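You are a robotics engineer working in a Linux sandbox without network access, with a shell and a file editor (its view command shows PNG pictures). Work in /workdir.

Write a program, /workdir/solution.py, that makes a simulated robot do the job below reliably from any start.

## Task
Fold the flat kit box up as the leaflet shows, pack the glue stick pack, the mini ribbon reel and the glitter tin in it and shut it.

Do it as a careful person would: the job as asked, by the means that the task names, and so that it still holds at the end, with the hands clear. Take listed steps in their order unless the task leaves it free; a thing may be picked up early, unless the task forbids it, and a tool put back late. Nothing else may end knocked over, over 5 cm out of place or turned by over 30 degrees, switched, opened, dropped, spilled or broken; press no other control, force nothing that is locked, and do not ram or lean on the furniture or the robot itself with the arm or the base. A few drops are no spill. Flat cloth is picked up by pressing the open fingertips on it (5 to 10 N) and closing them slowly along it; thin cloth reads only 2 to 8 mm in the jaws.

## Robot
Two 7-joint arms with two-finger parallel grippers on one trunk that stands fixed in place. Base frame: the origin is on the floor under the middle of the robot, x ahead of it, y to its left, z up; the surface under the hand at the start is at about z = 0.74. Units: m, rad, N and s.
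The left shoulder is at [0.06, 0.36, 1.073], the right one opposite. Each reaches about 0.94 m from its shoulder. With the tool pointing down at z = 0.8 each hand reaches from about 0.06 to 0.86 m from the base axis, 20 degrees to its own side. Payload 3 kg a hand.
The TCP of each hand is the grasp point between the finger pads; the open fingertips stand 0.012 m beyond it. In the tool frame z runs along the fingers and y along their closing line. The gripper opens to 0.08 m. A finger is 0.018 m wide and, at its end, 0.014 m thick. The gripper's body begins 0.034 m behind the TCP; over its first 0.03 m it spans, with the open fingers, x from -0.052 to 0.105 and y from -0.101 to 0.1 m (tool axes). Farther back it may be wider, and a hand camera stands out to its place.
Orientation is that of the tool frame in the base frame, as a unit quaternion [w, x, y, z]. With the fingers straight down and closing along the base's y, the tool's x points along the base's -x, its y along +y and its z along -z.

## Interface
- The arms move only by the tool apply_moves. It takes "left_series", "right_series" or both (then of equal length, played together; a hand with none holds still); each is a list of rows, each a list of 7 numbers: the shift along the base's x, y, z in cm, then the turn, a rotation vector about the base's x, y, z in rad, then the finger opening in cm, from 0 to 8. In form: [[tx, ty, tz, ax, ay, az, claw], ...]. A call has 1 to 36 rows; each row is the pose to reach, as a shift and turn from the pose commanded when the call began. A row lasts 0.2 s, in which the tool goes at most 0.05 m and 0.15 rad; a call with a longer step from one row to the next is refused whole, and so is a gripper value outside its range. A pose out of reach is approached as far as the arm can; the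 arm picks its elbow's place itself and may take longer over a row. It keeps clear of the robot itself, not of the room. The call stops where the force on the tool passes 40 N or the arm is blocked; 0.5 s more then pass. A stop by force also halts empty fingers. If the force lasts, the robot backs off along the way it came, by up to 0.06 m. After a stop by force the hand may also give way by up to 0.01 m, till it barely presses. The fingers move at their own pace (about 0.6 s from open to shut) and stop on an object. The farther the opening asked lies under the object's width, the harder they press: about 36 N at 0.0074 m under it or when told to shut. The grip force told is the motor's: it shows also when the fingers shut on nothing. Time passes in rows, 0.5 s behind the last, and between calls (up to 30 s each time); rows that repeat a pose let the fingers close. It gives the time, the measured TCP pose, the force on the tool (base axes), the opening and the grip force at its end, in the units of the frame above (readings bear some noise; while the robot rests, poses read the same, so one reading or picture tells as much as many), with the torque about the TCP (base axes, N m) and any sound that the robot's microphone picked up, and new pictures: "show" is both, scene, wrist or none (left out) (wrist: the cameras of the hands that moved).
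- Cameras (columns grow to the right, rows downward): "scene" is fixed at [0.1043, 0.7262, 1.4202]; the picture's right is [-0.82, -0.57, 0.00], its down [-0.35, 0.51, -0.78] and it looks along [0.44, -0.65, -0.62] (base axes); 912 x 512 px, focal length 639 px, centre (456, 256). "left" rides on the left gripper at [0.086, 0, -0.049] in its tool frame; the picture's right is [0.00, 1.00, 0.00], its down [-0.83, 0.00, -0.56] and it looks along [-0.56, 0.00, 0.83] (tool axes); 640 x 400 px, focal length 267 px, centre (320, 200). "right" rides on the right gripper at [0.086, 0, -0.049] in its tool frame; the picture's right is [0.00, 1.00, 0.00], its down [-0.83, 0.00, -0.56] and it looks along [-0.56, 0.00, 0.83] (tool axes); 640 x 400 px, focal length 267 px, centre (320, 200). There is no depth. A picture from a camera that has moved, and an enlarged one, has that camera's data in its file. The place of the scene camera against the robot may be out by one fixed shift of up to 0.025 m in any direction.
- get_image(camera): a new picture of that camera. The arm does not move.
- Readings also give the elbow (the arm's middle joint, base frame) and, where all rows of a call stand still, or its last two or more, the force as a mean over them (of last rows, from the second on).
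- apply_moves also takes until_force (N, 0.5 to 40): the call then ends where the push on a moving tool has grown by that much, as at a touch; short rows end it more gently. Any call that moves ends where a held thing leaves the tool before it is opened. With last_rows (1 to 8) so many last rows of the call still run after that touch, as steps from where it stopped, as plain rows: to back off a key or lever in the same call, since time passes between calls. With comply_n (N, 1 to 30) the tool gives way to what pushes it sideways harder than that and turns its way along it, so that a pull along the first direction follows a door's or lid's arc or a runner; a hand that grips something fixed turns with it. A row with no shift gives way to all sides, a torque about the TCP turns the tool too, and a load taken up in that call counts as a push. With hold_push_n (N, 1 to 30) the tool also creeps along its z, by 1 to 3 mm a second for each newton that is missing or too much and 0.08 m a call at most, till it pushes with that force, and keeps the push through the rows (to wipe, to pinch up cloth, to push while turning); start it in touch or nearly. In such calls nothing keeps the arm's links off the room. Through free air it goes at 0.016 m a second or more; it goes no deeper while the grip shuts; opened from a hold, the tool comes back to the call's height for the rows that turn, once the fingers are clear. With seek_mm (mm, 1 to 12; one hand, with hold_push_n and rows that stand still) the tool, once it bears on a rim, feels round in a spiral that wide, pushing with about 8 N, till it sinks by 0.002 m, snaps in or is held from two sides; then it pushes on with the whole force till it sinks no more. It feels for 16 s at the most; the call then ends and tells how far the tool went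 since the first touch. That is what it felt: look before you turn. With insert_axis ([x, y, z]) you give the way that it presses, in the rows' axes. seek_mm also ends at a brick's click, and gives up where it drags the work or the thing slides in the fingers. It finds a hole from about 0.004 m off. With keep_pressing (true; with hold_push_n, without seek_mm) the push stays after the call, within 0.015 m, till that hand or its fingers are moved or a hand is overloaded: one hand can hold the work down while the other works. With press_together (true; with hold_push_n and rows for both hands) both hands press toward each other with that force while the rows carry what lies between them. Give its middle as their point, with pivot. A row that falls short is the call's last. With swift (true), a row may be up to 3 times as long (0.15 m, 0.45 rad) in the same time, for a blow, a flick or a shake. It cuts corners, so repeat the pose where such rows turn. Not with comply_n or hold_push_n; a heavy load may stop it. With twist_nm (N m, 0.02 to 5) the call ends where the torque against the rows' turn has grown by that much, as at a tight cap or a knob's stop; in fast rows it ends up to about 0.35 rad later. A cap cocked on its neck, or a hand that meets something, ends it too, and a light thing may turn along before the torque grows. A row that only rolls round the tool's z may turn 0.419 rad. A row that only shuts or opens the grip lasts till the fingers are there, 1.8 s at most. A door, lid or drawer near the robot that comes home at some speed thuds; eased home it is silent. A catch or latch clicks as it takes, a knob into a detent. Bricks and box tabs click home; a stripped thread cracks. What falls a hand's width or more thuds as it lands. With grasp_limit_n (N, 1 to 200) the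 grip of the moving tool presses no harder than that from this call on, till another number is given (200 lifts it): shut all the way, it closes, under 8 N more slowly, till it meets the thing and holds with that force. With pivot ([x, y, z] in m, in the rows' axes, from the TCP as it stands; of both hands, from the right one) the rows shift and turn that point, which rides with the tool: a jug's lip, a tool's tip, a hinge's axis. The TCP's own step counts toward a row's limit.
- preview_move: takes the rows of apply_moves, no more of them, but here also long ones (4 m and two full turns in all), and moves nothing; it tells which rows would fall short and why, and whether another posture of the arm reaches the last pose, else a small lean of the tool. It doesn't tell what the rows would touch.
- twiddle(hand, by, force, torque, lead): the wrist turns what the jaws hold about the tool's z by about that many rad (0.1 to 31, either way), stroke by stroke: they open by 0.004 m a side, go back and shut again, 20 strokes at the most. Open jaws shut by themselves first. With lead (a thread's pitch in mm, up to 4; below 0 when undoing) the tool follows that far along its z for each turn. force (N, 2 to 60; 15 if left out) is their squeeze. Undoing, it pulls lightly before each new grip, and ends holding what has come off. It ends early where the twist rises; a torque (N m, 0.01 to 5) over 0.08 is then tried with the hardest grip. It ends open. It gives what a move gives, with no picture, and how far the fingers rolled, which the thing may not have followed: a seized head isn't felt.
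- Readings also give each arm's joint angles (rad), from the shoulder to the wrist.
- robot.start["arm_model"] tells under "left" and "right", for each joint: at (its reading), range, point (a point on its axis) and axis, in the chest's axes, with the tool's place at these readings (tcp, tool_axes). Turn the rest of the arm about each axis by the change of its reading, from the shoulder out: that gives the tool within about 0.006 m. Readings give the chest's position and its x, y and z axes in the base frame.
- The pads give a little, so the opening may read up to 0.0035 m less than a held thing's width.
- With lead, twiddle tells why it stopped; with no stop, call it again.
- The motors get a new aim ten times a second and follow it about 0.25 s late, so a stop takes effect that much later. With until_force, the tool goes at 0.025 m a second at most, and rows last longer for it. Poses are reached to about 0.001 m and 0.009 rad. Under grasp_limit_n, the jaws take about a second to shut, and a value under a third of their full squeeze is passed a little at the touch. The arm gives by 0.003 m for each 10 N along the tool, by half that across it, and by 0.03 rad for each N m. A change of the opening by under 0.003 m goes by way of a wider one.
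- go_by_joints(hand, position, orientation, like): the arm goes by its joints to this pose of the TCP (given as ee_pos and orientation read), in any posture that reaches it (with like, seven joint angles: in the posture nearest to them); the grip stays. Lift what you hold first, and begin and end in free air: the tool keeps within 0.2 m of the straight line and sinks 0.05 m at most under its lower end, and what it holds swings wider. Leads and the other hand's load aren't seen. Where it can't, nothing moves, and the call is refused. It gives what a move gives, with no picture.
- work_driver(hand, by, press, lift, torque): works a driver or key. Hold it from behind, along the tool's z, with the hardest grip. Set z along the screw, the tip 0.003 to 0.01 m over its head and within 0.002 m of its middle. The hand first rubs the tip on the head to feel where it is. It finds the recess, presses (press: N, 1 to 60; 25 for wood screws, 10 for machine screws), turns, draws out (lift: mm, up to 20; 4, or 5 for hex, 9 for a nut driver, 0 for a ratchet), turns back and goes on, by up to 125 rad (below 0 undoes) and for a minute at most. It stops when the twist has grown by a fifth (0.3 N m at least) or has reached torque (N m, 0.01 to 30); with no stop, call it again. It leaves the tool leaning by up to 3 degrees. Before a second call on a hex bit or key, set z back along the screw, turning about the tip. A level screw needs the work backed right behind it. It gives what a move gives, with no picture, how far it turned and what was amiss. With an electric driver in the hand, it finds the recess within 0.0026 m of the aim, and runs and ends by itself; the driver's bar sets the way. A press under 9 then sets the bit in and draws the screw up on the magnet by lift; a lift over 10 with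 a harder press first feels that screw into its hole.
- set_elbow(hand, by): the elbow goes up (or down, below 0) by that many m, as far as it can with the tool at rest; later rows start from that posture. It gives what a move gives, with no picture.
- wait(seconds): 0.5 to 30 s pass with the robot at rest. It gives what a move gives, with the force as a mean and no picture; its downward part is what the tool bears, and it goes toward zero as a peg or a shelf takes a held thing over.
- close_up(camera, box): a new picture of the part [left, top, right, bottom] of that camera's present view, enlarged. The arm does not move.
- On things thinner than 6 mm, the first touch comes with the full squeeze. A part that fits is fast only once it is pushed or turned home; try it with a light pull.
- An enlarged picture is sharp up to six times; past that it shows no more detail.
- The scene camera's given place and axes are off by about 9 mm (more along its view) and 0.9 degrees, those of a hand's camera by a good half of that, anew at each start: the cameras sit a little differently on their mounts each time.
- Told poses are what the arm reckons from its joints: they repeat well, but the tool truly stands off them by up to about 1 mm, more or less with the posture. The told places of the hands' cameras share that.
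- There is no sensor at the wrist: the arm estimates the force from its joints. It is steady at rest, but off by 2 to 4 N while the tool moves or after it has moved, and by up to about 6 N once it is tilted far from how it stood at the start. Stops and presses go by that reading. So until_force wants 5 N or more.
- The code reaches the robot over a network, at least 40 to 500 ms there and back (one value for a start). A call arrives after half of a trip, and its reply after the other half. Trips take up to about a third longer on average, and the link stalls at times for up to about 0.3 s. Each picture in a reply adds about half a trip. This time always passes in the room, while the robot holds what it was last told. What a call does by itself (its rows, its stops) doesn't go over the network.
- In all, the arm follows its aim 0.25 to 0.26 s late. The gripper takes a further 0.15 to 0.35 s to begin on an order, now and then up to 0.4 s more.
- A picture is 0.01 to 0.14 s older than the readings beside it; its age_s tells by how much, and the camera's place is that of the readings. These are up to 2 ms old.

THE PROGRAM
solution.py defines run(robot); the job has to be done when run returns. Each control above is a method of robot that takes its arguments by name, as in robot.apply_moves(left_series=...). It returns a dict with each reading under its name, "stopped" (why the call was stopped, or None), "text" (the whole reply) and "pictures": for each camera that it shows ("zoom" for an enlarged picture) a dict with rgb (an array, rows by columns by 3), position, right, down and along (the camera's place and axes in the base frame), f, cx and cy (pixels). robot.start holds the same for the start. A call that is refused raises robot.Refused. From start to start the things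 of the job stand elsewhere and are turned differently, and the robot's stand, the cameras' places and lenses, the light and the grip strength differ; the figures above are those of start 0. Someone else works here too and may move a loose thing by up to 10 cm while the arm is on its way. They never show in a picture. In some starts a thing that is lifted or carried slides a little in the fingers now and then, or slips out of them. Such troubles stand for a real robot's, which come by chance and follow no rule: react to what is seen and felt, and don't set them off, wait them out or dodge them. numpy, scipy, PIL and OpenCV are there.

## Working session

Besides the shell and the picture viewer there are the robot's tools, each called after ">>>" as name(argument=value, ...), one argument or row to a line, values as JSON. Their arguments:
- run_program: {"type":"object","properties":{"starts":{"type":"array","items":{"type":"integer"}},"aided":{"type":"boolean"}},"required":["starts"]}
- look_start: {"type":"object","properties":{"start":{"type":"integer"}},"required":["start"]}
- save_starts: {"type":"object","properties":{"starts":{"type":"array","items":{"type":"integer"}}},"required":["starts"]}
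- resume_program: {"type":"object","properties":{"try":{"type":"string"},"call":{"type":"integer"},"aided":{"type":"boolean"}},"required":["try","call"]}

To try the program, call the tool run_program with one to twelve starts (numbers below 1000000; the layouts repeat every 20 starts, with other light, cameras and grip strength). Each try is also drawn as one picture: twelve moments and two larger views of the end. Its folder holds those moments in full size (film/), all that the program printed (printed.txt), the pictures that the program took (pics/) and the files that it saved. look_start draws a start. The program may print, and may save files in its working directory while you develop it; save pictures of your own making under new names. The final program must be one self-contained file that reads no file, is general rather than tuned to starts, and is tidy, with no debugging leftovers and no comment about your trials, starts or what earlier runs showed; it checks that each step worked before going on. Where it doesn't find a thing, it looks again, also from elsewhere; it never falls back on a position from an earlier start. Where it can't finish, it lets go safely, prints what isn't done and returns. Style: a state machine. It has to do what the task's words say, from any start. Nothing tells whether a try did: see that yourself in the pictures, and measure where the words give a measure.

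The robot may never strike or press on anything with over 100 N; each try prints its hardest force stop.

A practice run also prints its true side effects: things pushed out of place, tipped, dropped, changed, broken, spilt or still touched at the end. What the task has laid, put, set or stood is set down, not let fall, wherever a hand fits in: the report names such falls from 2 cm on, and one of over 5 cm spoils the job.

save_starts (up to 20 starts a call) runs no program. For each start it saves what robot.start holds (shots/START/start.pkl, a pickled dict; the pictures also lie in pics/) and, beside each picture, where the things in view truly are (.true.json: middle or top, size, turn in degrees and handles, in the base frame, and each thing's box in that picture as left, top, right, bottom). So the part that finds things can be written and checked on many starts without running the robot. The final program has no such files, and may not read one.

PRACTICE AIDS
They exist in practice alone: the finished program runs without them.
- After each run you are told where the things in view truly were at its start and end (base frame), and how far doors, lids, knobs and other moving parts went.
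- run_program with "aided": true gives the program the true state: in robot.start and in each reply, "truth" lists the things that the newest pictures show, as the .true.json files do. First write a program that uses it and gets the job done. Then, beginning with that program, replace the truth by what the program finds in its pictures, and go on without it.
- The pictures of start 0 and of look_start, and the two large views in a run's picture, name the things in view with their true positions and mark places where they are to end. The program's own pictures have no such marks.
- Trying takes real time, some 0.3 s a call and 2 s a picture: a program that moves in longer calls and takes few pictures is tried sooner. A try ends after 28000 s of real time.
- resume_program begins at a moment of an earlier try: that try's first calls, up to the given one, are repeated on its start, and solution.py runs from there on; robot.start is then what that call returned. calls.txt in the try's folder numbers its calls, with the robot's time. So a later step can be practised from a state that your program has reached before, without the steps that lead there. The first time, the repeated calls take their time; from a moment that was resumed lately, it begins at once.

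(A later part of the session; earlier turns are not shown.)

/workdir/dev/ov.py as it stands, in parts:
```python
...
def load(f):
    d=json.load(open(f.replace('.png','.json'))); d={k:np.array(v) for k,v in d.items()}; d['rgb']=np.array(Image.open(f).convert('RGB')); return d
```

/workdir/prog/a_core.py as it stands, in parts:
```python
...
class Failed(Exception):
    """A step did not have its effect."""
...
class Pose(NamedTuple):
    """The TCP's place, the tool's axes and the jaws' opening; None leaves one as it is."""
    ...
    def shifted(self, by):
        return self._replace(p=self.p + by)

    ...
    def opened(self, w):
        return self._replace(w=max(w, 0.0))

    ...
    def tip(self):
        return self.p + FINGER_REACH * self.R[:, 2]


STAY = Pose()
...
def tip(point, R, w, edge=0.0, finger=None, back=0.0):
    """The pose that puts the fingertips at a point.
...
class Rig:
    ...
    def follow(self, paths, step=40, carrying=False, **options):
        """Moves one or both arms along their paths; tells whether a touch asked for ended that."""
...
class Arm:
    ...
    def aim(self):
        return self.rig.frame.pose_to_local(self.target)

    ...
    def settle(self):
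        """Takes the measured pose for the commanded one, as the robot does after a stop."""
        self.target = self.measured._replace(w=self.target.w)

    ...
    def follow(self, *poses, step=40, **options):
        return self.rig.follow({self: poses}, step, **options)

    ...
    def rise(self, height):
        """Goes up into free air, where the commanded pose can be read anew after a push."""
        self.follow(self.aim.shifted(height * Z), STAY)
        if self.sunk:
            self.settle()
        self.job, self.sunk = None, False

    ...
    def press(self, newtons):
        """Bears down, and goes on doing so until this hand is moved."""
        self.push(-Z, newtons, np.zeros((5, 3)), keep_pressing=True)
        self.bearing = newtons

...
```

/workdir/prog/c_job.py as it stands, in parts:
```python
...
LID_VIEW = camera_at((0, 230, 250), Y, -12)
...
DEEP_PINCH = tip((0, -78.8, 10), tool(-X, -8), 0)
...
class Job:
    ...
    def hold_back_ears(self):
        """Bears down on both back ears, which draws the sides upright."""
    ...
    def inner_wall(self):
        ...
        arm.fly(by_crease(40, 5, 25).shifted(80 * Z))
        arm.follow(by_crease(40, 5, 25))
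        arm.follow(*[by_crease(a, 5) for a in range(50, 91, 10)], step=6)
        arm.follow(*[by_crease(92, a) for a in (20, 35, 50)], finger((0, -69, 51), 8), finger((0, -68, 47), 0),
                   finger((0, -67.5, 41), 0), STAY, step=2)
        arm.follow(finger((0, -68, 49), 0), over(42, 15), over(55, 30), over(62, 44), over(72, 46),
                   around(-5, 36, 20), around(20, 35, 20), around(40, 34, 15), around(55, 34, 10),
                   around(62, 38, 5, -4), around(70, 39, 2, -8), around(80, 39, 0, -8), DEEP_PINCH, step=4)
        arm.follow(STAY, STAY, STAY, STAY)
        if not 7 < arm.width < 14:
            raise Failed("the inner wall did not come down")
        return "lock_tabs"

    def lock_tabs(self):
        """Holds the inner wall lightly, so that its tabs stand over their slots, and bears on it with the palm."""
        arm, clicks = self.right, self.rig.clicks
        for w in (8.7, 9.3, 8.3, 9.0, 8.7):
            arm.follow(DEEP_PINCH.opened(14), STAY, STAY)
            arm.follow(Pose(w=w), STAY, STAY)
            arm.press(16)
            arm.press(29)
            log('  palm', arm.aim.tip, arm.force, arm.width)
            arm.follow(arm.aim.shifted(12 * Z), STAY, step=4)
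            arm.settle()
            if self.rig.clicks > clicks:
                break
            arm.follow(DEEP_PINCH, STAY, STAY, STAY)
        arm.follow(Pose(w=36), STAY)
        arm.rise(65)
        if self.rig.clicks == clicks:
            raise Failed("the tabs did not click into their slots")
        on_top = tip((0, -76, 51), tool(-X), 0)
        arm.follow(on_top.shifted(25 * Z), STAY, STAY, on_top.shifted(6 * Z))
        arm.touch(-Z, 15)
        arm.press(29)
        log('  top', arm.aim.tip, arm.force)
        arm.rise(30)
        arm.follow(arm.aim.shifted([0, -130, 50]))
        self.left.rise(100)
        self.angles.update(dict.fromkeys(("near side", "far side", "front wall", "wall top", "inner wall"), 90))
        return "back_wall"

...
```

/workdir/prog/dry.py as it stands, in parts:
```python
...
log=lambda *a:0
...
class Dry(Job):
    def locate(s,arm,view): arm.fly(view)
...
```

```bash
cd /workdir; cat prog/b_vision.py prog/d_dev.py prog/mk prog/dry.py; cat dev/L
```

```text
# ---------------------------------------------------------------- the box's model

WORK_Y = 290
PANELS = dict.fromkeys(("near side", "far side", "near back ear", "far back ear", "near front ear", "far front ear",
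 "front wall", "wall top", "inner wall", "back wall", "lid", "flap", "near wing", "far wing"))


class Thing(NamedTuple):
    width: float
    spot: tuple
    camera: tuple


THINGS = {"mini ribbon reel": Thing(52, (38, -24), (-1, -1, 0)),
          "glitter tin": Thing(46, (40, 31), (-1, -1, 0)),
          "glue stick pack": Thing(34, (-30, 5), (0, -1, 0))}


class View:
    def __init__(self, picture, arm):
        self.picture, self.arm = picture, arm


# ================================================================ DEV
import pickle, os, traceback
np.set_printoptions(precision=1, suppress=True, linewidth=200)
_log = open('log.txt', 'a')
def log(*a):
    _log.write(' '.join(str(x) for x in a) + '\n'); _log.flush()
PIV = {'left side': (-86.5, 0), 'right side': (86.5, 0), 'front wall': (0, -81.5), 'back wall': (0, 81.5)}
SH = {'left side':'L','right side':'R','left front ear':'lf','right front ear':'rf','left back ear':'lb','right back ear':'rb','front wall':'F','wall top':'T','inner wall':'I','back wall':'B','lid':'Lid','left lid wing':'lw','right lid wing':'rw','lid flap':'fl'}
def tmap(tr): return {t['name'].replace('flat kit box', '').strip(): t for t in tr}
def truth_frame(T):
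    c = np.array(T['']['centre']); yaw = np.radians(T['']['yaw']); A = [(0, 0)]; B = [c[:2]]
    for n, q in PIV.items():
        if n in T: A.append(q); B.append(T[n]['pivot'][:2])
    for n, q in {'lid': (0, 126.5), 'lid flap': (0, 279), 'wall top': (0, -126.5), 'inner wall': (0, -133.5)}.items():
        par = {'lid': ['back wall'], 'lid flap': ['back wall', 'lid'], 'wall top': ['front wall'], 'inner wall': ['front wall', 'wall top']}[n]
        if n in T and all(k in T and abs(T[k]['now']) < 1 for k in par): A.append(q); B.append(T[n]['pivot'][:2])
    A = np.array(A); B = np.array(B) * 1000
    if len(A) > 2:
        a = A - A.mean(0); b = B - B.mean(0)
        yaw = np.clip(np.arctan2((a[:, 0] * b[:, 1] - a[:, 1] * b[:, 0]).sum(), (a * b).sum()), yaw - .0087, yaw + .0087)
    R = rotation(Z, np.degrees(yaw))[:2, :2]
    return Frame(*(B.mean(0) - R @ A.mean(0)), np.degrees(yaw))
CALL = [0]
class Count:
    def __init__(s, r): s._r = r
    def __getattr__(s, n):
        v = getattr(s._r, n)
        if n in ('start', 'Refused'): return v
        def f(*a, **k):
            CALL[0] += 1; r = v(*a, **k)
            if r.get('stopped') and 'until_force' not in k: log('   stop', CALL[0], r['stopped'][:90])
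            if 'short by' in r['text']: log('   short', CALL[0], re.findall(r'.*short by.*', r['text'])[0][:150])
            for l in re.findall(r'heard:.*', r['text']): log('   ', CALL[0], l)
            return r
        return f
class Dev(Job):
    state = ''
    def note(s, arm):
        rep = s.rig.reply; T = tmap(rep.get('truth') or [])
        pic = dict(rep['pictures'][arm.name]); pic['rgb'] = cv2.imencode('.png', pic['rgb'])[1]
        f = s.rig.frame
        pickle.dump(dict(pic=pic, truth=rep.get('truth'), state=s.state, arm=arm.name, angles=dict(s.angles), frame=(*f.origin, f.yaw),
                         hands={a.name: tuple(a.measured) for a in (s.left, s.right)}), open('v%03d.pkl' % CALL[0], 'wb'))
        return T
    def shot(s, arm):
        s.rig.call('get_image', camera=arm.name); return s.note(arm)
    def angles_line(s, T):
        return ' '.join(f"{v}={T[k]['now']:.0f}" for k, v in SH.items() if k in T and abs(T[k]['now']) > .6)
    def peek(s, tag):
        T = {}
        for cam in ('left', 'right'):
            s.rig.call('get_image', camera=cam); T.update(tmap(s.rig.reply.get('truth') or []))
        d = s.rig.frame.to_local(np.array(T['']['centre']) * 1000) if '' in T else None
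        log('  ' + tag, d, s.angles_line(T), 'w%.1f' % s.right.width, 'z%.1f' % s.rig.frame.pose_to_local(s.right.measured).tip[2], s.right.force.round())
    def locate(s, arm, view):
        arm.fly(view); T = s.shot(arm)
        if '' not in T: log('  box not in view'); return
        f = truth_frame(T); o = s.rig.frame
        log('  loc', CALL[0], arm.name[0], 'drift', o.to_local(f.origin)[:2], round(f.yaw - o.yaw, 1), 't%s' % T['']['tilt'], s.angles_line(T))
        s.rig.frame = f
    def find_blank(s):
        s.shot(s.right); T = s.shot(s.left); s.rig.frame = truth_frame(T)
        s.table_edge = s.table_edge or EDGES[min(EDGES, key=lambda k: np.hypot(*(np.array(k) - s.rig.frame.origin[:2])))]
        log('blank', s.rig.frame.origin, s.rig.frame.yaw, 'edge', s.table_edge)
    def calibrate(s):
        look = Arm.look
        def spy(arm):
            v = look(arm); s.T = s.note(arm); return v
        Arm.look = spy
        try: return super().calibrate()
        finally: Arm.look = look
    def fit_cameras(s, views):
        f = truth_frame(s.T); o = s.rig.frame
        log('  cal drift', o.to_local(f.origin)[:2], round(f.yaw - o.yaw, 1)); s.rig.frame = f
    def find_thing(s, name):
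        s.right.fly(s.rig.frame.pose_to_local(camera_at((470, -220, 740 + 300), -X, -20))); T = s.shot(s.right)
        t = T[name]; yaw = t['yaw'] - s.rig.frame.yaw
        camera = heading(wrap(yaw - 225, 180) + 225) if 'pack' in name else unit([-1, -1, 0])
        log('  thing', name, t['centre'], t['yaw'])
        return s.rig.frame.to_local(np.array(t['centre']) * 1000)[:2], camera
    def run(s):
        state = FIRST
        while state not in ('done', LAST):
            pickle.dump((state, s.rig.frame.origin, s.rig.frame.yaw, s.angles, s.table_edge, s.work_x, s.grip and tuple(s.grip), s.unpacked,
                         [(a.job, tuple(a.target), a.mount) for a in (s.left, s.right)]), open('s_%s_%d.pkl' % (state, CALL[0]), 'wb'))
            log(state, CALL[0], 't=%.0f' % s.rig.reply['time']); s.state = state
            try: state = getattr(s, state)()
            except Exception as e:
                log('FAILED', CALL[0], repr(e) if isinstance(e, Failed) else traceback.format_exc(), 'w', s.left.width, s.right.width); break
        s.rig.call('get_image', camera='scene'); log('END', s.angles_line(tmap(s.rig.reply.get('truth') or [])))
def run(robot):
    global FIRST
    j = Dev(Count(robot))
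    if RESUME:
        CALL[0], data = RESUME[min(RESUME, key=lambda t: abs(t - robot.start['time']))]
        FIRST, o, yaw, j.angles, j.table_edge, j.work_x, grip, j.unpacked, arms = pickle.loads(data)
        j.rig.frame = Frame(o[0], o[1], yaw, o[2]); j.grip = grip and Pose(*grip)
        for a, (job, t, m) in zip((j.left, j.right), arms): a.job, a.target, a.mount = job, Pose(*t), m
    j.run()
#!/usr/bin/env python3
"""prog/mk [final] | [FIRST-pickle|-] [LAST]"""
import sys,subprocess
d='/workdir/prog/'; s=''.join(open(d+f).read() for f in('a_core.py','b_vision.py','c_job.py'))
a=sys.argv[1:]
if a[:1]!=['final']:
    import glob,re
    res=None
    if a and a[0]!='-':
        res={}
        for f in sorted(sum((glob.glob(g) for g in a[0].split(',')),[])):
            n=int(f.split('_')[-1][:-4]); run=f.rsplit('/',1)[0]
            t=[float(m[1]) for m in (re.match(r'\S+ %d t=([\d.]+)'%n,l) for l in open(run+'/log.txt')) if m][0]
            res[t]=(n,open(f,'rb').read()); print(run,n,t)
    s+='\n'+open(d+'edges.txt').read()+f'RESUME={res!r}\nFIRST="survey"\nLAST={a[1] if len(a)>1 else None!r}\n'+open(d+'d_dev.py').read()
    import os
    if os.environ.get('X'): s+=open(d+os.environ['X']).read()
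open('/workdir/solution.py','w').write(s); compile(s,'solution.py','exec')
"""offline reach check: python3 prog/dry.py edge WORK_Y LID_Y PACK_Y"""
import sys,pickle
src=''.join(open('/workdir/prog/'+f).read() for f in('a_core.py','b_vision.py','c_job.py'))
log=lambda *a:0
exec(src)
START=pickle.load(open('/workdir/shots/1/start.pkl','rb'))
class Fake:
    Refused=KeyError
    def __init__(s):
        s.start=START; s.r=dict(START); s.r['stopped']=None; s.r['text']=''; s.k={h:Kinematics(START,h) for h in('left','right')}; s.q={}; s.rep={}; s.state=''
        s.P={h:(np.array(START[h+'_ee_pos'])*1000,Rotation.from_quat(np.roll(START[h+'_orientation'],-1)).as_matrix()) for h in s.k}
    def put(s,h,p,R,fly=False,chk=True):
        k=s.k[h]; s.P[h]=(p,R); s.r[h+'_ee_pos']=p/1000; s.r[h+'_orientation']=np.roll(Rotation.from_matrix(R).as_quat(),1)
        if not chk: return
        if fly: q=k.posture(Pose(p,R,0))
        else:
            q0=s.q[h]
            def mis(q):
                a,b,sw=k.forward(q); return np.r_[(a-p)/10,20*rotation_vector(b@R.T),.1*(sw-.17),.05*(q-q0)]
            q=least_squares(mis,q0,bounds=(k.range[:,0]+.05,k.range[:,1]-.05),max_nfev=15).x
        s.q[h]=q; a,b,sw=k.forward(q); e=np.linalg.norm(a-p)+200*np.linalg.norm(rotation_vector(b@R.T))
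        m=np.minimum(q-k.range[:,0],k.range[:,1]-q); key=(s.state,h[0]); o=s.rep.get(key,(0,9,0,9))
        s.rep[key]=(max(o[0],e),min(o[1],m.min()),m.argmin()+1 if m.min()<o[1] else o[2],min(o[3],q[3]))
    def go_by_joints(s,hand,position,orientation,like):
        s.put(hand,np.array(position)*1000,Rotation.from_quat(np.roll(orientation,-1)).as_matrix(),True); return s.r
    def apply_moves(s,**k):
        s.r['stopped']=None
        for h in('left','right'):
            rows=k.get(h+'_series')
            if not rows: continue
            if 'until_force' in k: rows=rows[:max(1,len(rows)//2)]; s.r['stopped']='touch'
            p,R=s.P[h]
            for i,r in enumerate(rows): s.put(h,p+np.array(r[:3])*10,Rotation.from_rotvec(r[3:6]).as_matrix()@R,chk=i%6==5 or i==len(rows)-1)
            w=rows[-1][6]/100
            if h=='right' and s.state=='pack': w+=.006
            s.r[h+'_gripper_width']=max(w,.009 if h=='right' and s.state not in('near_side','far_side','back_ears') else .0025)
            s.r[h+'_contact_force']=[-9 if h=='right' else 9,0,0]
        return s.r
    def get_image(s,camera): return s.r
class Dry(Job):
    def locate(s,arm,view): arm.fly(view)
    def find_blank(s): s.rig.frame=Frame(*POSE); s.table_edge=EDGE
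    def fit_cameras(s,v): pass
    def find_thing(s,n): return s.rig.frame.to_local([550,-200,740])[:2],-X

exec(open('/workdir/prog/edges.txt').read())
YAW=[-14,-1,16,24,2,6,-22,1,-34,3,16,24,-27,-36,0,-3,-19,15,21,-9]
if __name__=='__main__':
  for i in (map(int,sys.argv[2:]) if sys.argv[2:] else range(20)):
    xy=list(EDGES)[i]; EDGE=EDGES[xy]; POSE=(*xy,YAW[i])
    f=Fake(); j=Dry(f); st='survey'
    while st not in('done',sys.argv[1]): f.state=st; st=getattr(j,st)()
    print(i,POSE,' '.join(f'{k[0]}/{k[1]}:e{v[0]:.0f},m{v[1]:.2f}@{v[2]},el{v[3]:.2f}' for k,v in f.rep.items() if v[0]>1 or v[1]<.14 or v[3]<.75))
#!/bin/bash
# dev/L [n runs] [width]
cd /workdir; for d in $(dev/last ${1:-1}); do echo "=== $d"; cut -c1-${2:-200} ${d}log.txt | sed -E 's/ (lf|rf|lb|rb)=(89|9[0-3])\b//g; s/\[ +/[/g; s/ +/ /g' | awk '/^ /{printf " |%s",$0;next}{printf "\n%s",$0}END{print ""}'; tail -3 ${d}printed.txt | cut -c1-250; done
```

```bash
cd /workdir; cat prog/x2.py; ls runs | tail -8; cat runs/083*/log.txt | cut -c1-200 | tail -30; for s in 1 14; do cat runs/084_start$s/log.txt | cut -c1-200 | tail -22; ls runs/084_start$s/*.pkl | grep s_; done
```

```text
def inner_wall(self):
    arm = self.right
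    arm.fly(RIGHT_ASIDE)
    self.locate(self.left, LID_VIEW)
    self.hold_back_ears()
    self.left.press(28)

    def finger(point, back=12, tilt=20):
        return tip(point, tool(-X, 0, -Y, tilt), 45, 0, Y, back)

    def over(angle, r):
        return finger((0, -81.5 + r * sin(angle), 46.5 + r * cos(angle)))

    def by_hinge(front, top, clear=0):
        hinge = on_panel(on_panel(FRONT_HINGE, -Y, front, WALL, 0), -Y, front + top, 7, 0)
        return finger(on_panel(hinge, -Y, front + top + 22, 7, 1.5 + clear), 12)

    def around(angle, r, tilt, w=None, lean=0):
        y, z = -75 + r * cos(angle) + 1.5 * sin(angle), 49 - r * sin(angle) + 1.5 * cos(angle)
        w = w or (y + 83.3) / cos(tilt)
        return tip((0, -83.3 + w * cos(tilt), z), tool(-X, lean, -Y, tilt), w, 0, Y)

    arm.fly(by_hinge(40, 5, 25).shifted(80 * Z))
    arm.follow(by_hinge(40, 5, 25))
    arm.follow(*[by_hinge(a, 5) for a in (50, 60, 70, 80, 90)], step=6)
    arm.follow(*[by_hinge(92, a) for a in (20, 35, 50)], step=2)
    self.peek('q1')
    arm.follow(finger((0, -69, 51), tilt=8), finger((0, -68, 47), tilt=0), finger((0, -67.5, 41), tilt=0), STAY, step=2)
    self.peek('q2')
    arm.follow(finger((0, -68, 49), tilt=0), over(42, 15), over(55, 30), over(62, 44), step=4)
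    self.peek('q3')
    arm.follow(over(72, 46), around(-5, 36, 20), around(20, 35, 20), step=4)
    self.peek('p3')
    arm.follow(around(40, 34, 15), around(55, 34, 10), step=4)
    self.peek('p4')
    arm.follow(around(62, 38, 5, None, -4), around(70, 39, 2, None, -8), around(80, 39, 0, None, -8),
               around(90, 39, 0, 9, -8).opened(0), STAY, STAY, STAY, step=4)
    self.peek('pinch')
    def tr(tag, w, n=4):
        out = []
        arm.follow(Pose(w=w))
        out.append((round(arm.width, 1), round(float(arm.reading('grip_force')))))
        for _ in range(n):
            arm.follow(STAY); out.append((round(arm.width, 1), round(float(arm.reading('grip_force')))))
        self.peek(f'{tag}{w} {out}')
    tr('a', 9)
    tr('b', 14, 2)
    tr('c', 9.5, 2)
    tr('d', 14, 1)
    tr('e', 8.5, 2)
    tr('f', 9.5, 3)
    tr('g', 9, 3)
    self.left.rise(100)
    self.peek('leftoff')
    for newtons in (10, 16, 29):
        arm.press(newtons)
        self.peek('palm')
    return "back_wall"
Dev.inner_wall = inner_wall
082_start14
083_start14
084_start1
084_start14
084_start3
084_start4
084_start8
084_start9
inner_wall 156 t=303
  loc 160 l drift [-0.1  2.1] -0.1 t0 lf=94 lb=90 rb=90 F=42 T=3 I=22
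  q1 [1.1 0.4 1. ] L=92 R=92 lf=94 rf=90 lb=87 rb=89 F=91 T=30 I=36 w43.2 z44.9 [  2. -11.   4.]
  q2 [1.1 0.4 1. ] L=92 R=92 lf=94 rf=90 lb=88 rb=90 F=91 T=63 I=29 w43.2 z50.3 [-1. -6. 15.]
  q3 [1.1 0.4 1. ] L=92 R=92 lf=94 rf=90 lb=88 rb=90 F=90 T=40 I=27 w44.6 z56.0 [-0. -1. -2.]
  p3 [1.1 0.4 1. ] L=92 R=92 lf=94 rf=90 lb=89 rb=91 F=89 T=65 I=44 w45.1 z32.0 [-0. -0.  5.]
   stop 185 stopped in row 4 (right hand): the held thing left the tool; the commanded pose is now the
  p4 [1.1 0.4 1. ] L=92 R=92 lf=93 rf=90 lb=89 rb=91 F=89 T=68 I=77 w22.3 z21.6 [-3. -9. 11.]
  pinch [2.1 1.4 1. ] L=92 R=92 lf=90 rf=90 lb=90 rb=92 F=90 T=69 I=111 w9.1 z11.1 [4. 6. 4.]
  a9 [(9.1, 22), (9.1, 22), (9.8, 2), (9.8, 3), (9.8, 2)] [2.1 0.4 2. ] L=92 R=92 lf=90 rf=90 lb=90 rb=92 F=90 T=62 I=116 w9.8 z10.9 [ 2.  1. -0.]
  b14 [(14.2, 1), (14.2, 1), (14.2, 2)] [2.1 0.4 1. ] L=92 R=92 lf=90 rf=90 lb=90 rb=92 F=90 T=61 I=114 w14.2 z11.0 [ 2.  2. -2.]
  c9.5 [(10.3, 2), (10.3, 2), (10.3, 2)] [2.1 0.4 2. ] L=92 R=92 lf=90 rf=90 lb=90 rb=92 F=90 T=62 I=116 w10.3 z11.2 [-0. -2. -1.]
  d14 [(14.9, 1), (14.9, 2)] [2.1 0.4 1. ] L=92 R=92 lf=90 rf=90 lb=90 rb=92 F=90 T=61 I=113 w14.9 z11.7 [ 3.  1. -2.]
  e8.5 [(9.1, 4), (9.1, 4), (9.1, 4)] [2.1 0.4 1. ] L=92 R=92 lf=90 rf=90 lb=90 rb=93 F=90 T=62 I=118 w9.1 z11.0 [-0. -0.  0.]
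  f9.5 [(10.8, 1), (10.8, 1), (10.8, 1), (10.8, 2)] [2.1 0.4 1. ] L=92 R=92 lf=90 rf=90 lb=90 rb=93 F=90 T=60 I=117 w10.8 z11.3 [3. 1. 1.]
  g9 [(10.8, 0), (10.8, 1), (10.8, 1), (10.8, 1)] [2.1 0.4 1. ] L=92 R=92 lf=90 rf=90 lb=90 rb=93 F=90 T=60 I=117 w10.8 z11.3 [3. 1. 1.]
  leftoff [2.1 0.4 2. ] L=88 R=88 lf=90 rf=90 lb=90 rb=90 F=90 T=60 I=119 w9.1 z10.5 [ 2. -1.  0.]
  palm [3.1 1.3 2. ] L=88 R=88 lf=90 rf=90 lb=90 rb=90 F=90 T=61 I=118 w9.1 z7.1 [ 1. -3.  9.]
   stop 237 stopped in row 2 (right hand): the held thing left the tool; the commanded pose is now the
  palm [5.1 2.3 2. ] L=88 R=88 lf=90 rf=90 lb=90 rb=90 F=90 T=67 I=112 w9.6 z6.4 [-3. -3. 16.]
   stop 243 stopped in row 5 (right hand): the held thing left the tool; the commanded pose is now the
    243 heard: click, click
  palm [6.2 3.2 2. ] L=89 R=89 lf=90 rf=90 lb=89 rb=90 F=90 T=82 I=99 B=-1 w9.6 z4.8 [2. 2. 7.]
END L=89 R=89 lf=90 rf=90 lb=89 rb=90 F=90 T=82 I=98
  loc 78 l drift [-3.9  3. ] 1.7 t0 L=84 R=21 lf=-8 lb=-8
  loc 86 l drift [-0.1  0.5] 0.7 t0 L=84 R=74 lf=-8 rf=-5 lb=-8 rb=-6
back_ears 88 t=165
  loc 90 l drift [ 4.1 -2.4] 0.8 t0 L=75 R=74 lf=-8 rf=-5 lb=-8 rb=-6
  loc 106 l drift [-0.9 -0.7] -0.0 t0 L=75 R=73 lf=-8 rf=-5 lb=-8 rb=-5
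  loc 115 l drift [-0.   1.1] 0.5 t0 L=75 R=74 lf=-8 rf=-5 lb=-8 rb=93
  loc 124 l drift [0.6 0.6] -0.3 t0 L=75 R=74 lf=-8 rf=-5 lb=90 rb=93
front_ears 125 t=237
  loc 128 l drift [-0.2 -0.6] 0.0 t0 lf=-8 lb=90 rb=93
  loc 142 r drift [-0.4 -0.4] -0.2 t0 L=75 R=74 lf=-8 rf=90 lb=90 rb=93
front_wall 148 t=287
  loc 151 r drift [-0.   0.2] -0.0 t0 L=75 R=74 lf=90 rf=90 lb=90 rb=93
inner_wall 164 t=321
  loc 168 l drift [-0.1  1.4] 0.0 t0 lf=90 lb=90 rb=93 F=43 T=4 I=22
lock_tabs 181 t=360
  palm [  2.1 -74.1   6.5] [ -7.8 -13.3  31.8] 9.9
  palm [ -0.4 -75.1   6.6] [ -9.5 -11.9  28.4] 10.4
  palm [ -0.1 -76.    6.5] [ -7.6 -11.8  27.6] 9.5
  palm [ -0.1 -75.7   6.6] [ -9.8 -12.4  29.5] 10.1
  palm [  0.3 -75.7   6.7] [ -8.9 -10.9  28.9] 9.9
FAILED 223 Failed('the tabs did not click into their slots') w 55.800000000000004 35.9
END L=92 R=92 lf=90 rf=90 lb=99 rb=101 F=52 T=40 I=65
runs/084_start1/s_back_ears_88.pkl
runs/084_start1/s_calibrate_4.pkl
runs/084_start1/s_far_side_47.pkl
runs/084_start1/s_front_ears_125.pkl
runs/084_start1/s_front_wall_148.pkl
runs/084_start1/s_inner_wall_164.pkl
runs/084_start1/s_lock_tabs_181.pkl
runs/084_start1/s_near_side_14.pkl
runs/084_start1/s_survey_0.pkl
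  loc 79 l drift [0.  0.7] 0.5 t0 L=89 R=73 lf=-8 rf=-2 lb=-8 rb=-2
back_ears 81 t=154
  loc 83 l drift [ 4.3 -2.8] 1.0 t0 L=75 R=73 lf=-8 rf=-2 lb=-8 rb=-2
  loc 99 l drift [0.4 0.6] 0.3 t0 L=75 R=73 lf=-8 rf=-2 lb=-8 rb=-2
  loc 108 l drift [0.1 0.9] 0.2 t0 L=75 R=73 lf=-8 rf=-2 lb=-8 rb=89
  loc 117 l drift [0.3 0.1] -0.1 t0 L=75 R=73 lf=-8 rf=-2 lb=90 rb=89
front_ears 118 t=223
  loc 121 l drift [-0.2 -0.1] -0.1 t0 lf=-8 lb=90 rb=89
  loc 135 r drift [ 0.3 -0.1] -0.2 t0 L=75 R=74 lf=-8 rf=92 lb=90 rb=89
front_wall 141 t=272
  loc 144 r drift [ 0.6 -0. ] 0.2 t0 L=75 R=74 lf=88 rf=92 lb=90 rb=89
inner_wall 159 t=306
  loc 163 l drift [1.3 2.3] -0.1 t0 lf=88 lb=89 rb=89 F=42 T=6 I=19
lock_tabs 176 t=348
  palm [  2.6 -76.9   6. ] [ -3.5 -10.2  27.6] 10.3
  palm [  1.3 -77.2   6.1] [ -9.3 -13.5  29.1] 10.8
  palm [  1.1 -77.7   6. ] [-10.3 -15.1  30.6] 10.1
  palm [  0.1 -77.8   6.1] [ -9.1 -12.2  30. ] 10.3
   stop 208 stopped in row 3 (right hand): the held thing left the tool; the commanded pose is now the
  palm [  1.3 -77.7   6. ] [ -7.4 -12.7  25. ] 10.6
FAILED 219 Failed('the tabs did not click into their slots') w 54.0 36.0
END L=92 R=92 lf=90 rf=90 lb=92 rb=91 F=52 T=40 I=67 B=1
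runs/084_start14/s_back_ears_81.pkl
runs/084_start14/s_calibrate_4.pkl
runs/084_start14/s_far_side_40.pkl
runs/084_start14/s_front_ears_118.pkl
runs/084_start14/s_front_wall_141.pkl
runs/084_start14/s_inner_wall_159.pkl
runs/084_start14/s_lock_tabs_176.pkl
runs/084_start14/s_near_side_14.pkl
runs/084_start14/s_survey_0.pkl
```

```bash
cd /workdir; tail -4 runs/084_start3/log.txt | cut -c1-200; tail -12 runs/084_start3/calls.txt | cut -c1-260; python3 - <<'E'
import re
p='/workdir/prog/c_job.py'; s=open(p).read()
a=s.index("        arm.follow(STAY, STAY, STAY, STAY)\n        if not 7 < arm.width < 14:")
b=s.index("        on_top = tip((0, -76, 51)")
s=s[:a]+'''        for lift in (0, 5, 10):
            arm.follow(DEEP_PINCH.shifted(lift * Z), STAY, STAY, STAY, STAY)
            if arm.width < 12:
                break
            arm.follow(DEEP_PINCH.shifted(lift * Z).opened(26), STAY, STAY)
        if not 7 < arm.width < 12:
            raise Failed("the inner wall did not come down")
        return "lock_tabs"

    def lock_tabs(self):
        """Holds the inner wall lightly, so that its tabs stand over their slots, and bears on it with the palm."""
        arm, clicks = self.right, self.rig.clicks
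        self.left.rise(100)
        for w in (8.7, 9.3, 8.3, 9.0, 8.7):
            arm.follow(DEEP_PINCH.opened(14), STAY, STAY)
            arm.follow(Pose(w=w), STAY, STAY)
            arm.press(16)
            arm.press(29)
            log('  palm', arm.aim.tip, arm.force, arm.width)
            arm.follow(arm.aim.shifted(5 * Z), STAY, step=4)
            arm.settle()
            if self.rig.clicks > clicks:
                break
            arm.follow(DEEP_PINCH, STAY, STAY, STAY)
        else:
            self.locate(self.left, LID_VIEW)
            self.hold_back_ears()
        arm.follow(Pose(w=36), STAY)
        arm.rise(65)
        if self.rig.clicks == clicks:
            raise Failed("the tabs did not click into their slots")
        self.locate(self.left, LID_VIEW)
'''+s[b:]
s=s.replace('''        arm.follow(arm.aim.shifted([0, -130, 50]))
        self.left.rise(100)
''','''        arm.follow(arm.aim.shifted([0, -130, 50]))
''')
open(p,'w').write(s)
p='/workdir/prog/dry.py'; s=open(p).read()
s=s.replace("s.r['stopped']=None\n        for h","s.r['stopped']=None; s.r['text']='heard: click'\n        for h")
open(p,'w').write(s)
E
prog/mk 'runs/073_start1/s_inner_wall_*.pkl,runs/073_start14/s_inner_wall_*.pkl'
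```

```text
inner_wall 164 t=310
  loc 168 l drift [0.5 2.6] -0.0 t0 lf=88 lb=88 rb=90 F=42 T=6 I=20
FAILED 181 Failed('the inner wall did not come down') w 53.8 15.4
END L=92 R=90 lf=90 rf=90 lb=87 rb=90 F=90 T=76 I=92
171 321.0 s apply_moves
172 324.1 s apply_moves
173 325.3 s apply_moves
174 327.0 s apply_moves
175 329.3 s go_by_joints
176 330.5 s apply_moves
177 331.6 s apply_moves
178 335.0 s apply_moves
179 339.1 s apply_moves
180 346.7 s apply_moves
181 348.1 s apply_moves
182 348.3 s get_image
runs/073_start1 159 309.0
runs/073_start14 156 303.0
```

>>> resume_program(
  try="073_start1",
  call=159,
  aided=true,
)

```text
start 1: the program ran to its end; ended at 714 s after 190 calls; force stops 0; side effects: none; picture: runs/085_start1/film.png
truly, at the start (base frame, m): flat kit box middle [0.463, 0.198, 0.741], turned -1.0 degrees; glue stick pack middle [0.617, -0.156, 0.752], turned 163.0 degrees; flat kit box inside top [0.463, 0.2, 0.743], turned -1.0 degrees; mini ribbon reel middle [0.581, -0.303, 0.753], turned 174.0 degrees; glitter tin middle [0.567, -0.217, 0.753], turned 149.0 degrees; box leaflet middle [0.797, 0.219, 0.873], turned -96.0 degrees; order tray middle [0.59, -0.226, 0.746], turned 159.0 degrees; flat kit box right side middle [0.572, 0.197, 0.741], turned to 0.0 degrees (shut 90.0, open 0.0); flat kit box right back ear middle [0.572, 0.301, 0.741], turned to 0.0 degrees (shut 90.0, open 0.0); flat kit box right front ear middle [0.57, 0.091, 0.741], turned to -0.0 degrees (shut 90.0, open 0.0); flat kit box back wall middle [0.464, 0.303, 0.741], turned to -0.0 degrees (shut 90.0, open 0.0); flat kit box front wall middle [0.461, 0.094, 0.741], turned to -0.0 degrees (shut 90.0, open 0.0); flat kit box right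 lid wing middle [0.564, 0.404, 0.741], turned to 0.0 degrees (shut 90.0, open 0.0); flat kit box wall top middle [0.461, 0.068, 0.741], turned to -0.0 degrees (shut 90.0, open 0.0); flat kit box inner wall middle [0.461, 0.043, 0.741], turned to -0.0 degrees (shut 90.0, open 0.0); purple t-shirt middle [0.832, -0.255, 0.776], its own corners (two of the hem, then the upper outer ends) [[0.832, -0.175, 0.742], [0.843, -0.248, 0.742], [0.74, -0.302, 0.741], [0.915, -0.2, 0.741]], the middle of its top edge [0.819, -0.337, 0.745], 19% lying open
truly, at the end (base frame, m): flat kit box middle [0.443, 0.258, 0.741], turned 0.0 degrees; flat kit box inside top [0.443, 0.26, 0.743], turned 0.0 degrees; flat kit box wall top middle [0.444, 0.18, 0.787], turned to 87.2 degrees (shut 90.0, open 0.0); flat kit box front wall middle [0.444, 0.177, 0.764], turned to 89.3 degrees (shut 90.0, open 0.0); flat kit box lid flap middle [0.444, 0.188, 0.77], turned to 87.0 degrees (shut 90.0, open 0.0); flat kit box inner wall middle [0.444, 0.184, 0.765], turned to 91.9 degrees (shut 90.0, open 0.0); flat kit box left front ear middle [0.385, 0.18, 0.764], turned to 89.6 degrees (shut 90.0, open 0.0); flat kit box right front ear middle [0.502, 0.18, 0.764], turned to 89.6 degrees (shut 90.0, open 0.0); flat kit box lid middle [0.443, 0.266, 0.787], turned to 92.4 degrees (shut 90.0, open 0.0); flat kit box left lid wing middle [0.361, 0.262, 0.77], turned to 89.9 degrees (shut 90.0, open 0.0); flat kit box left side middle [0.357, 0.258, 0.764], turned to 89.1 degrees (shut 90.0, open 0.0); flat kit box right lid wing middle [0.526, 0.263, 0.77], turned to 89.5 degrees (shut 90.0, open 0.0); flat kit box right side middle [0.53, 0.259, 0.764], turned to 89.1 degrees (shut 90.0, open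 0.0); flat kit box left back ear middle [0.382, 0.337, 0.764], turned to 89.3 degrees (shut 90.0, open 0.0); flat kit box back wall middle [0.443, 0.341, 0.764], turned to 87.1 degrees (shut 90.0, open 0.0); flat kit box right back ear middle [0.505, 0.337, 0.764], turned to 89.3 degrees (shut 90.0, open 0.0)
truly, parts that move: flat kit box right side turns from 90 (shut) to 0 (open) degrees: 0 at the start, 0 to 91.7 on the way, 89.1 at the end; flat kit box right back ear turns from 90 (shut) to 0 (open) degrees: 0 at the start, 0 to 92.7 on the way, 89.3 at the end; flat kit box right front ear turns from 90 (shut) to 0 (open) degrees: -0 at the start, -0 to 92.4 on the way, 89.6 at the end; flat kit box back wall turns from 90 (shut) to 0 (open) degrees: -0 at the start, -1.7 to 90.6 on the way, 87.1 at the end; flat kit box front wall turns from 90 (shut) to 0 (open) degrees: -0 at the start, -0 to 90.7 on the way, 89.3 at the end; flat kit box right lid wing turns from 90 (shut) to 0 (open) degrees: 0 at the start, 0 to 172 on the way, 89.5 at the end; flat kit box wall top turns from 90 (shut) to 0 (open) degrees: -0 at the start, -0 to 96.5 on the way, 87.2 at the end; flat kit box inner wall turns from 90 (shut) to 0 (open) degrees: -0 at the start, -0 to 109.7 on the way, 91.9 at the end
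```

```bash
cd /workdir; dev/L 1
```

```text
=== /workdir/runs/085_start1/

inner_wall 159 t=309 | loc 163 l drift [0.2 1.9] -0.1 t0 L=75 R=74 F=44 T=8 I=17
lock_tabs 178 t=353 | 183 heard: click, click | palm [1.9 -76.8 5.3] [-6.8 -7.6 29.1] 9.6 | loc 191 l drift [3. 1.1] 0.1 t0 L=89 R=89 F=89 T=84 I=95 | top [0.1 -74.2 48.7] [-7.1 -9.9 29.8]
back_wall 197 t=383 | loc 201 l drift [0.1 -0. ] -0.1 t0 L=89 R=89 F=89 T=89 I=90 | loc 208 l drift [-0.4 0.5] 0.2 t0 L=89 R=89 F=90 T=90 I=91
flap 215 t=422 | stop 218 stopped in row 14 (left hand): the held thing left the tool; the commanded pose is now the
near_wing 223 t=442 | loc 226 l drift [0.6 -0.5] -0.2 t0 L=89 R=89 F=90 T=89 I=92 B=6 Lid=1 fl=47 | stop 230 stopped in row 6 (left hand): the held thing left the tool; the commanded pose is now the 
far_wing 240 t=480 | loc 243 l drift [0. 0.] 0.0 t0 L=89 R=89 F=90 T=89 I=92 B=2 lw=90 rw=1 fl=47 | stop 247 stopped in row 6 (left hand): the held thing left the tool; the commanded pose is now the 
open_lid 257 t=518 | loc 260 l drift [0. 0.6] 0.2 t0 L=89 R=89 F=90 T=89 I=92 B=2 lw=90 rw=90 fl=47
pack 270 t=550 | loc 273 r drift [0. 0.2] -0.2 t0 L=89 R=89 F=89 T=88 I=92 B=34 Lid=4 lw=90 rw=90 fl=47 | thing mini ribbon reel [0.581, -0.303, 0.753] 174.0
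pack 284 t=579 | loc 287 r drift [0. 0.] 0.0 t0 L=89 R=89 F=89 T=88 I=92 B=34 Lid=4 lw=90 fl=47 | thing glitter tin [0.567, -0.217, 0.753] 148.0
pack 298 t=607 | loc 301 r drift [0. 0.] 0.0 t0 L=89 R=89 F=89 T=88 I=92 B=34 Lid=4 fl=47 | thing glue stick pack [0.617, -0.156, 0.752] 163.0
crease_lid 312 t=634 | loc 315 r drift [0. 0.] 0.0 t0 L=89 R=89 F=89 T=88 I=92 B=34 fl=47
shut 330 t=675
inspect 343 t=702 | loc 347 r drift [-1.8 -2.4] 0.3 t0 L=89 R=89 F=89 T=87 I=92 B=87 Lid=92 lw=90 rw=90 fl=87
END L=89 R=89 F=89 T=87 I=92 B=87 Lid=92 lw=90 rw=90 fl=87
```

View /workdir/runs/085_start1/film.png

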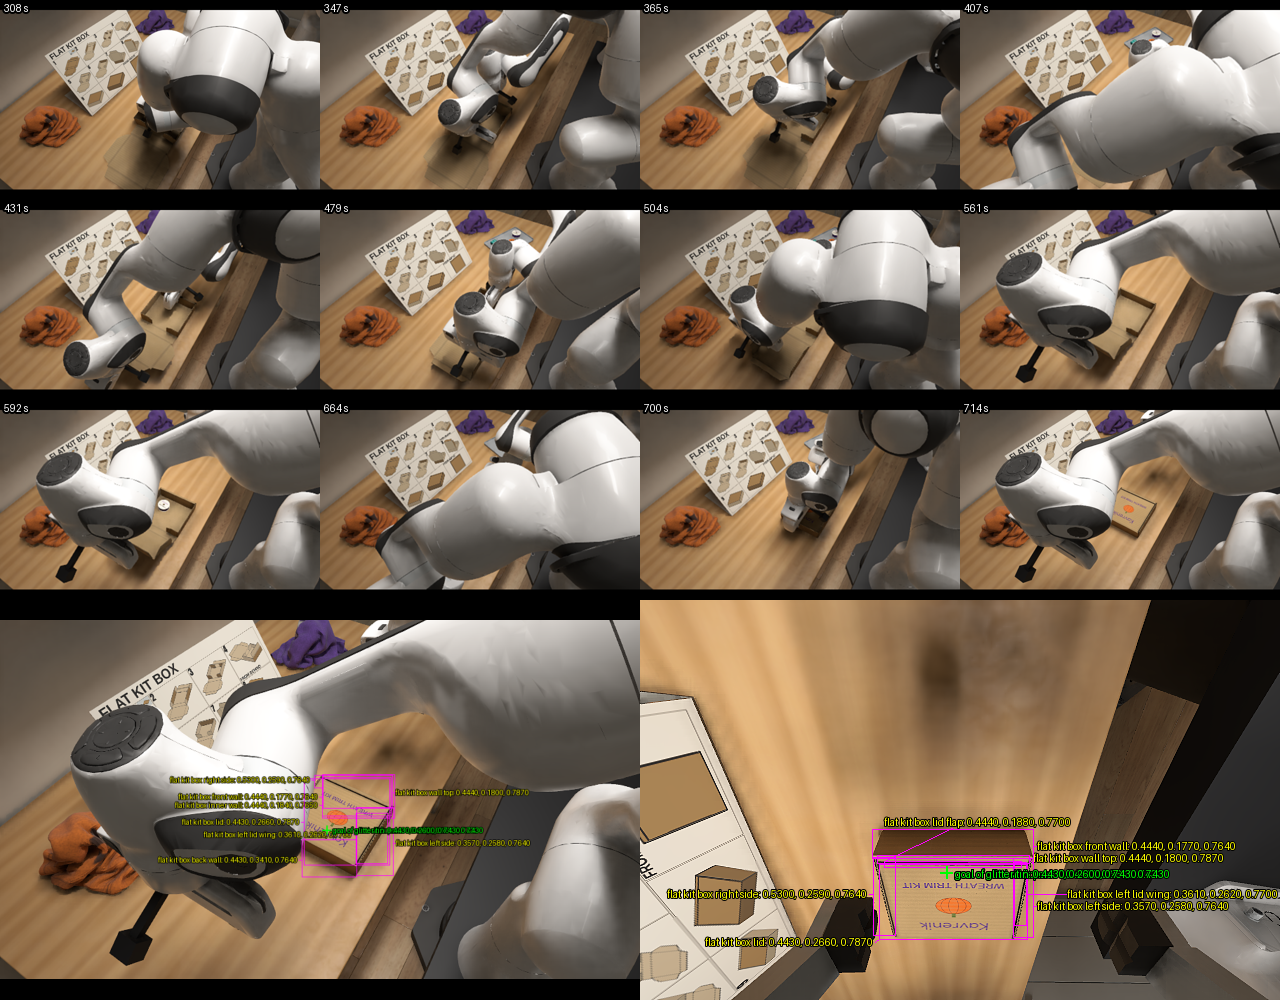

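```bash
cd /workdir; cat > dev/sheet.py <<'E'
import sys,pickle,cv2,numpy as np,glob
fs=sum((sorted(glob.glob(g)) for g in sys.argv[2:]),[])
ims=[]
for f in fs:
    d=pickle.load(open(f,'rb')); im=cv2.imdecode(d['pic']['rgb'],1)[:,:,::-1].copy()
    cv2.putText(im,f.split('/')[-2]+' '+f.split('/')[-1][:-4]+' '+d['state']+' '+d['arm'],(5,18),0,.6,(0,0,255),2); ims.append(im)
n=3
while len(ims)%n: ims.append(0*ims[0])
cv2.imwrite(sys.argv[1],np.vstack([np.hstack(ims[i:i+n]) for i in range(0,len(ims),n)]))
E
python3 dev/sheet.py /tmp/a.png 'runs/085_start1/v*.pkl'; ls runs/085_start1/v*; ls runs/084_start8/v*; python3 dev/sheet.py /tmp/b.png 'runs/084_start3/v*.pkl'
```

```text
runs/085_start1/v163.pkl
runs/085_start1/v191.pkl
runs/085_start1/v201.pkl
runs/085_start1/v208.pkl
runs/085_start1/v226.pkl
runs/085_start1/v243.pkl
runs/085_start1/v260.pkl
runs/085_start1/v273.pkl
runs/085_start1/v275.pkl
runs/085_start1/v287.pkl
runs/085_start1/v289.pkl
runs/085_start1/v301.pkl
runs/085_start1/v303.pkl
runs/085_start1/v315.pkl
runs/085_start1/v347.pkl
runs/084_start8/v003.pkl
runs/084_start8/v004.pkl
runs/084_start8/v006.pkl
runs/084_start8/v008.pkl
runs/084_start8/v011.pkl
runs/084_start8/v013.pkl
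runs/084_start8/v040.pkl
runs/084_start8/v050.pkl
runs/084_start8/v060.pkl
```

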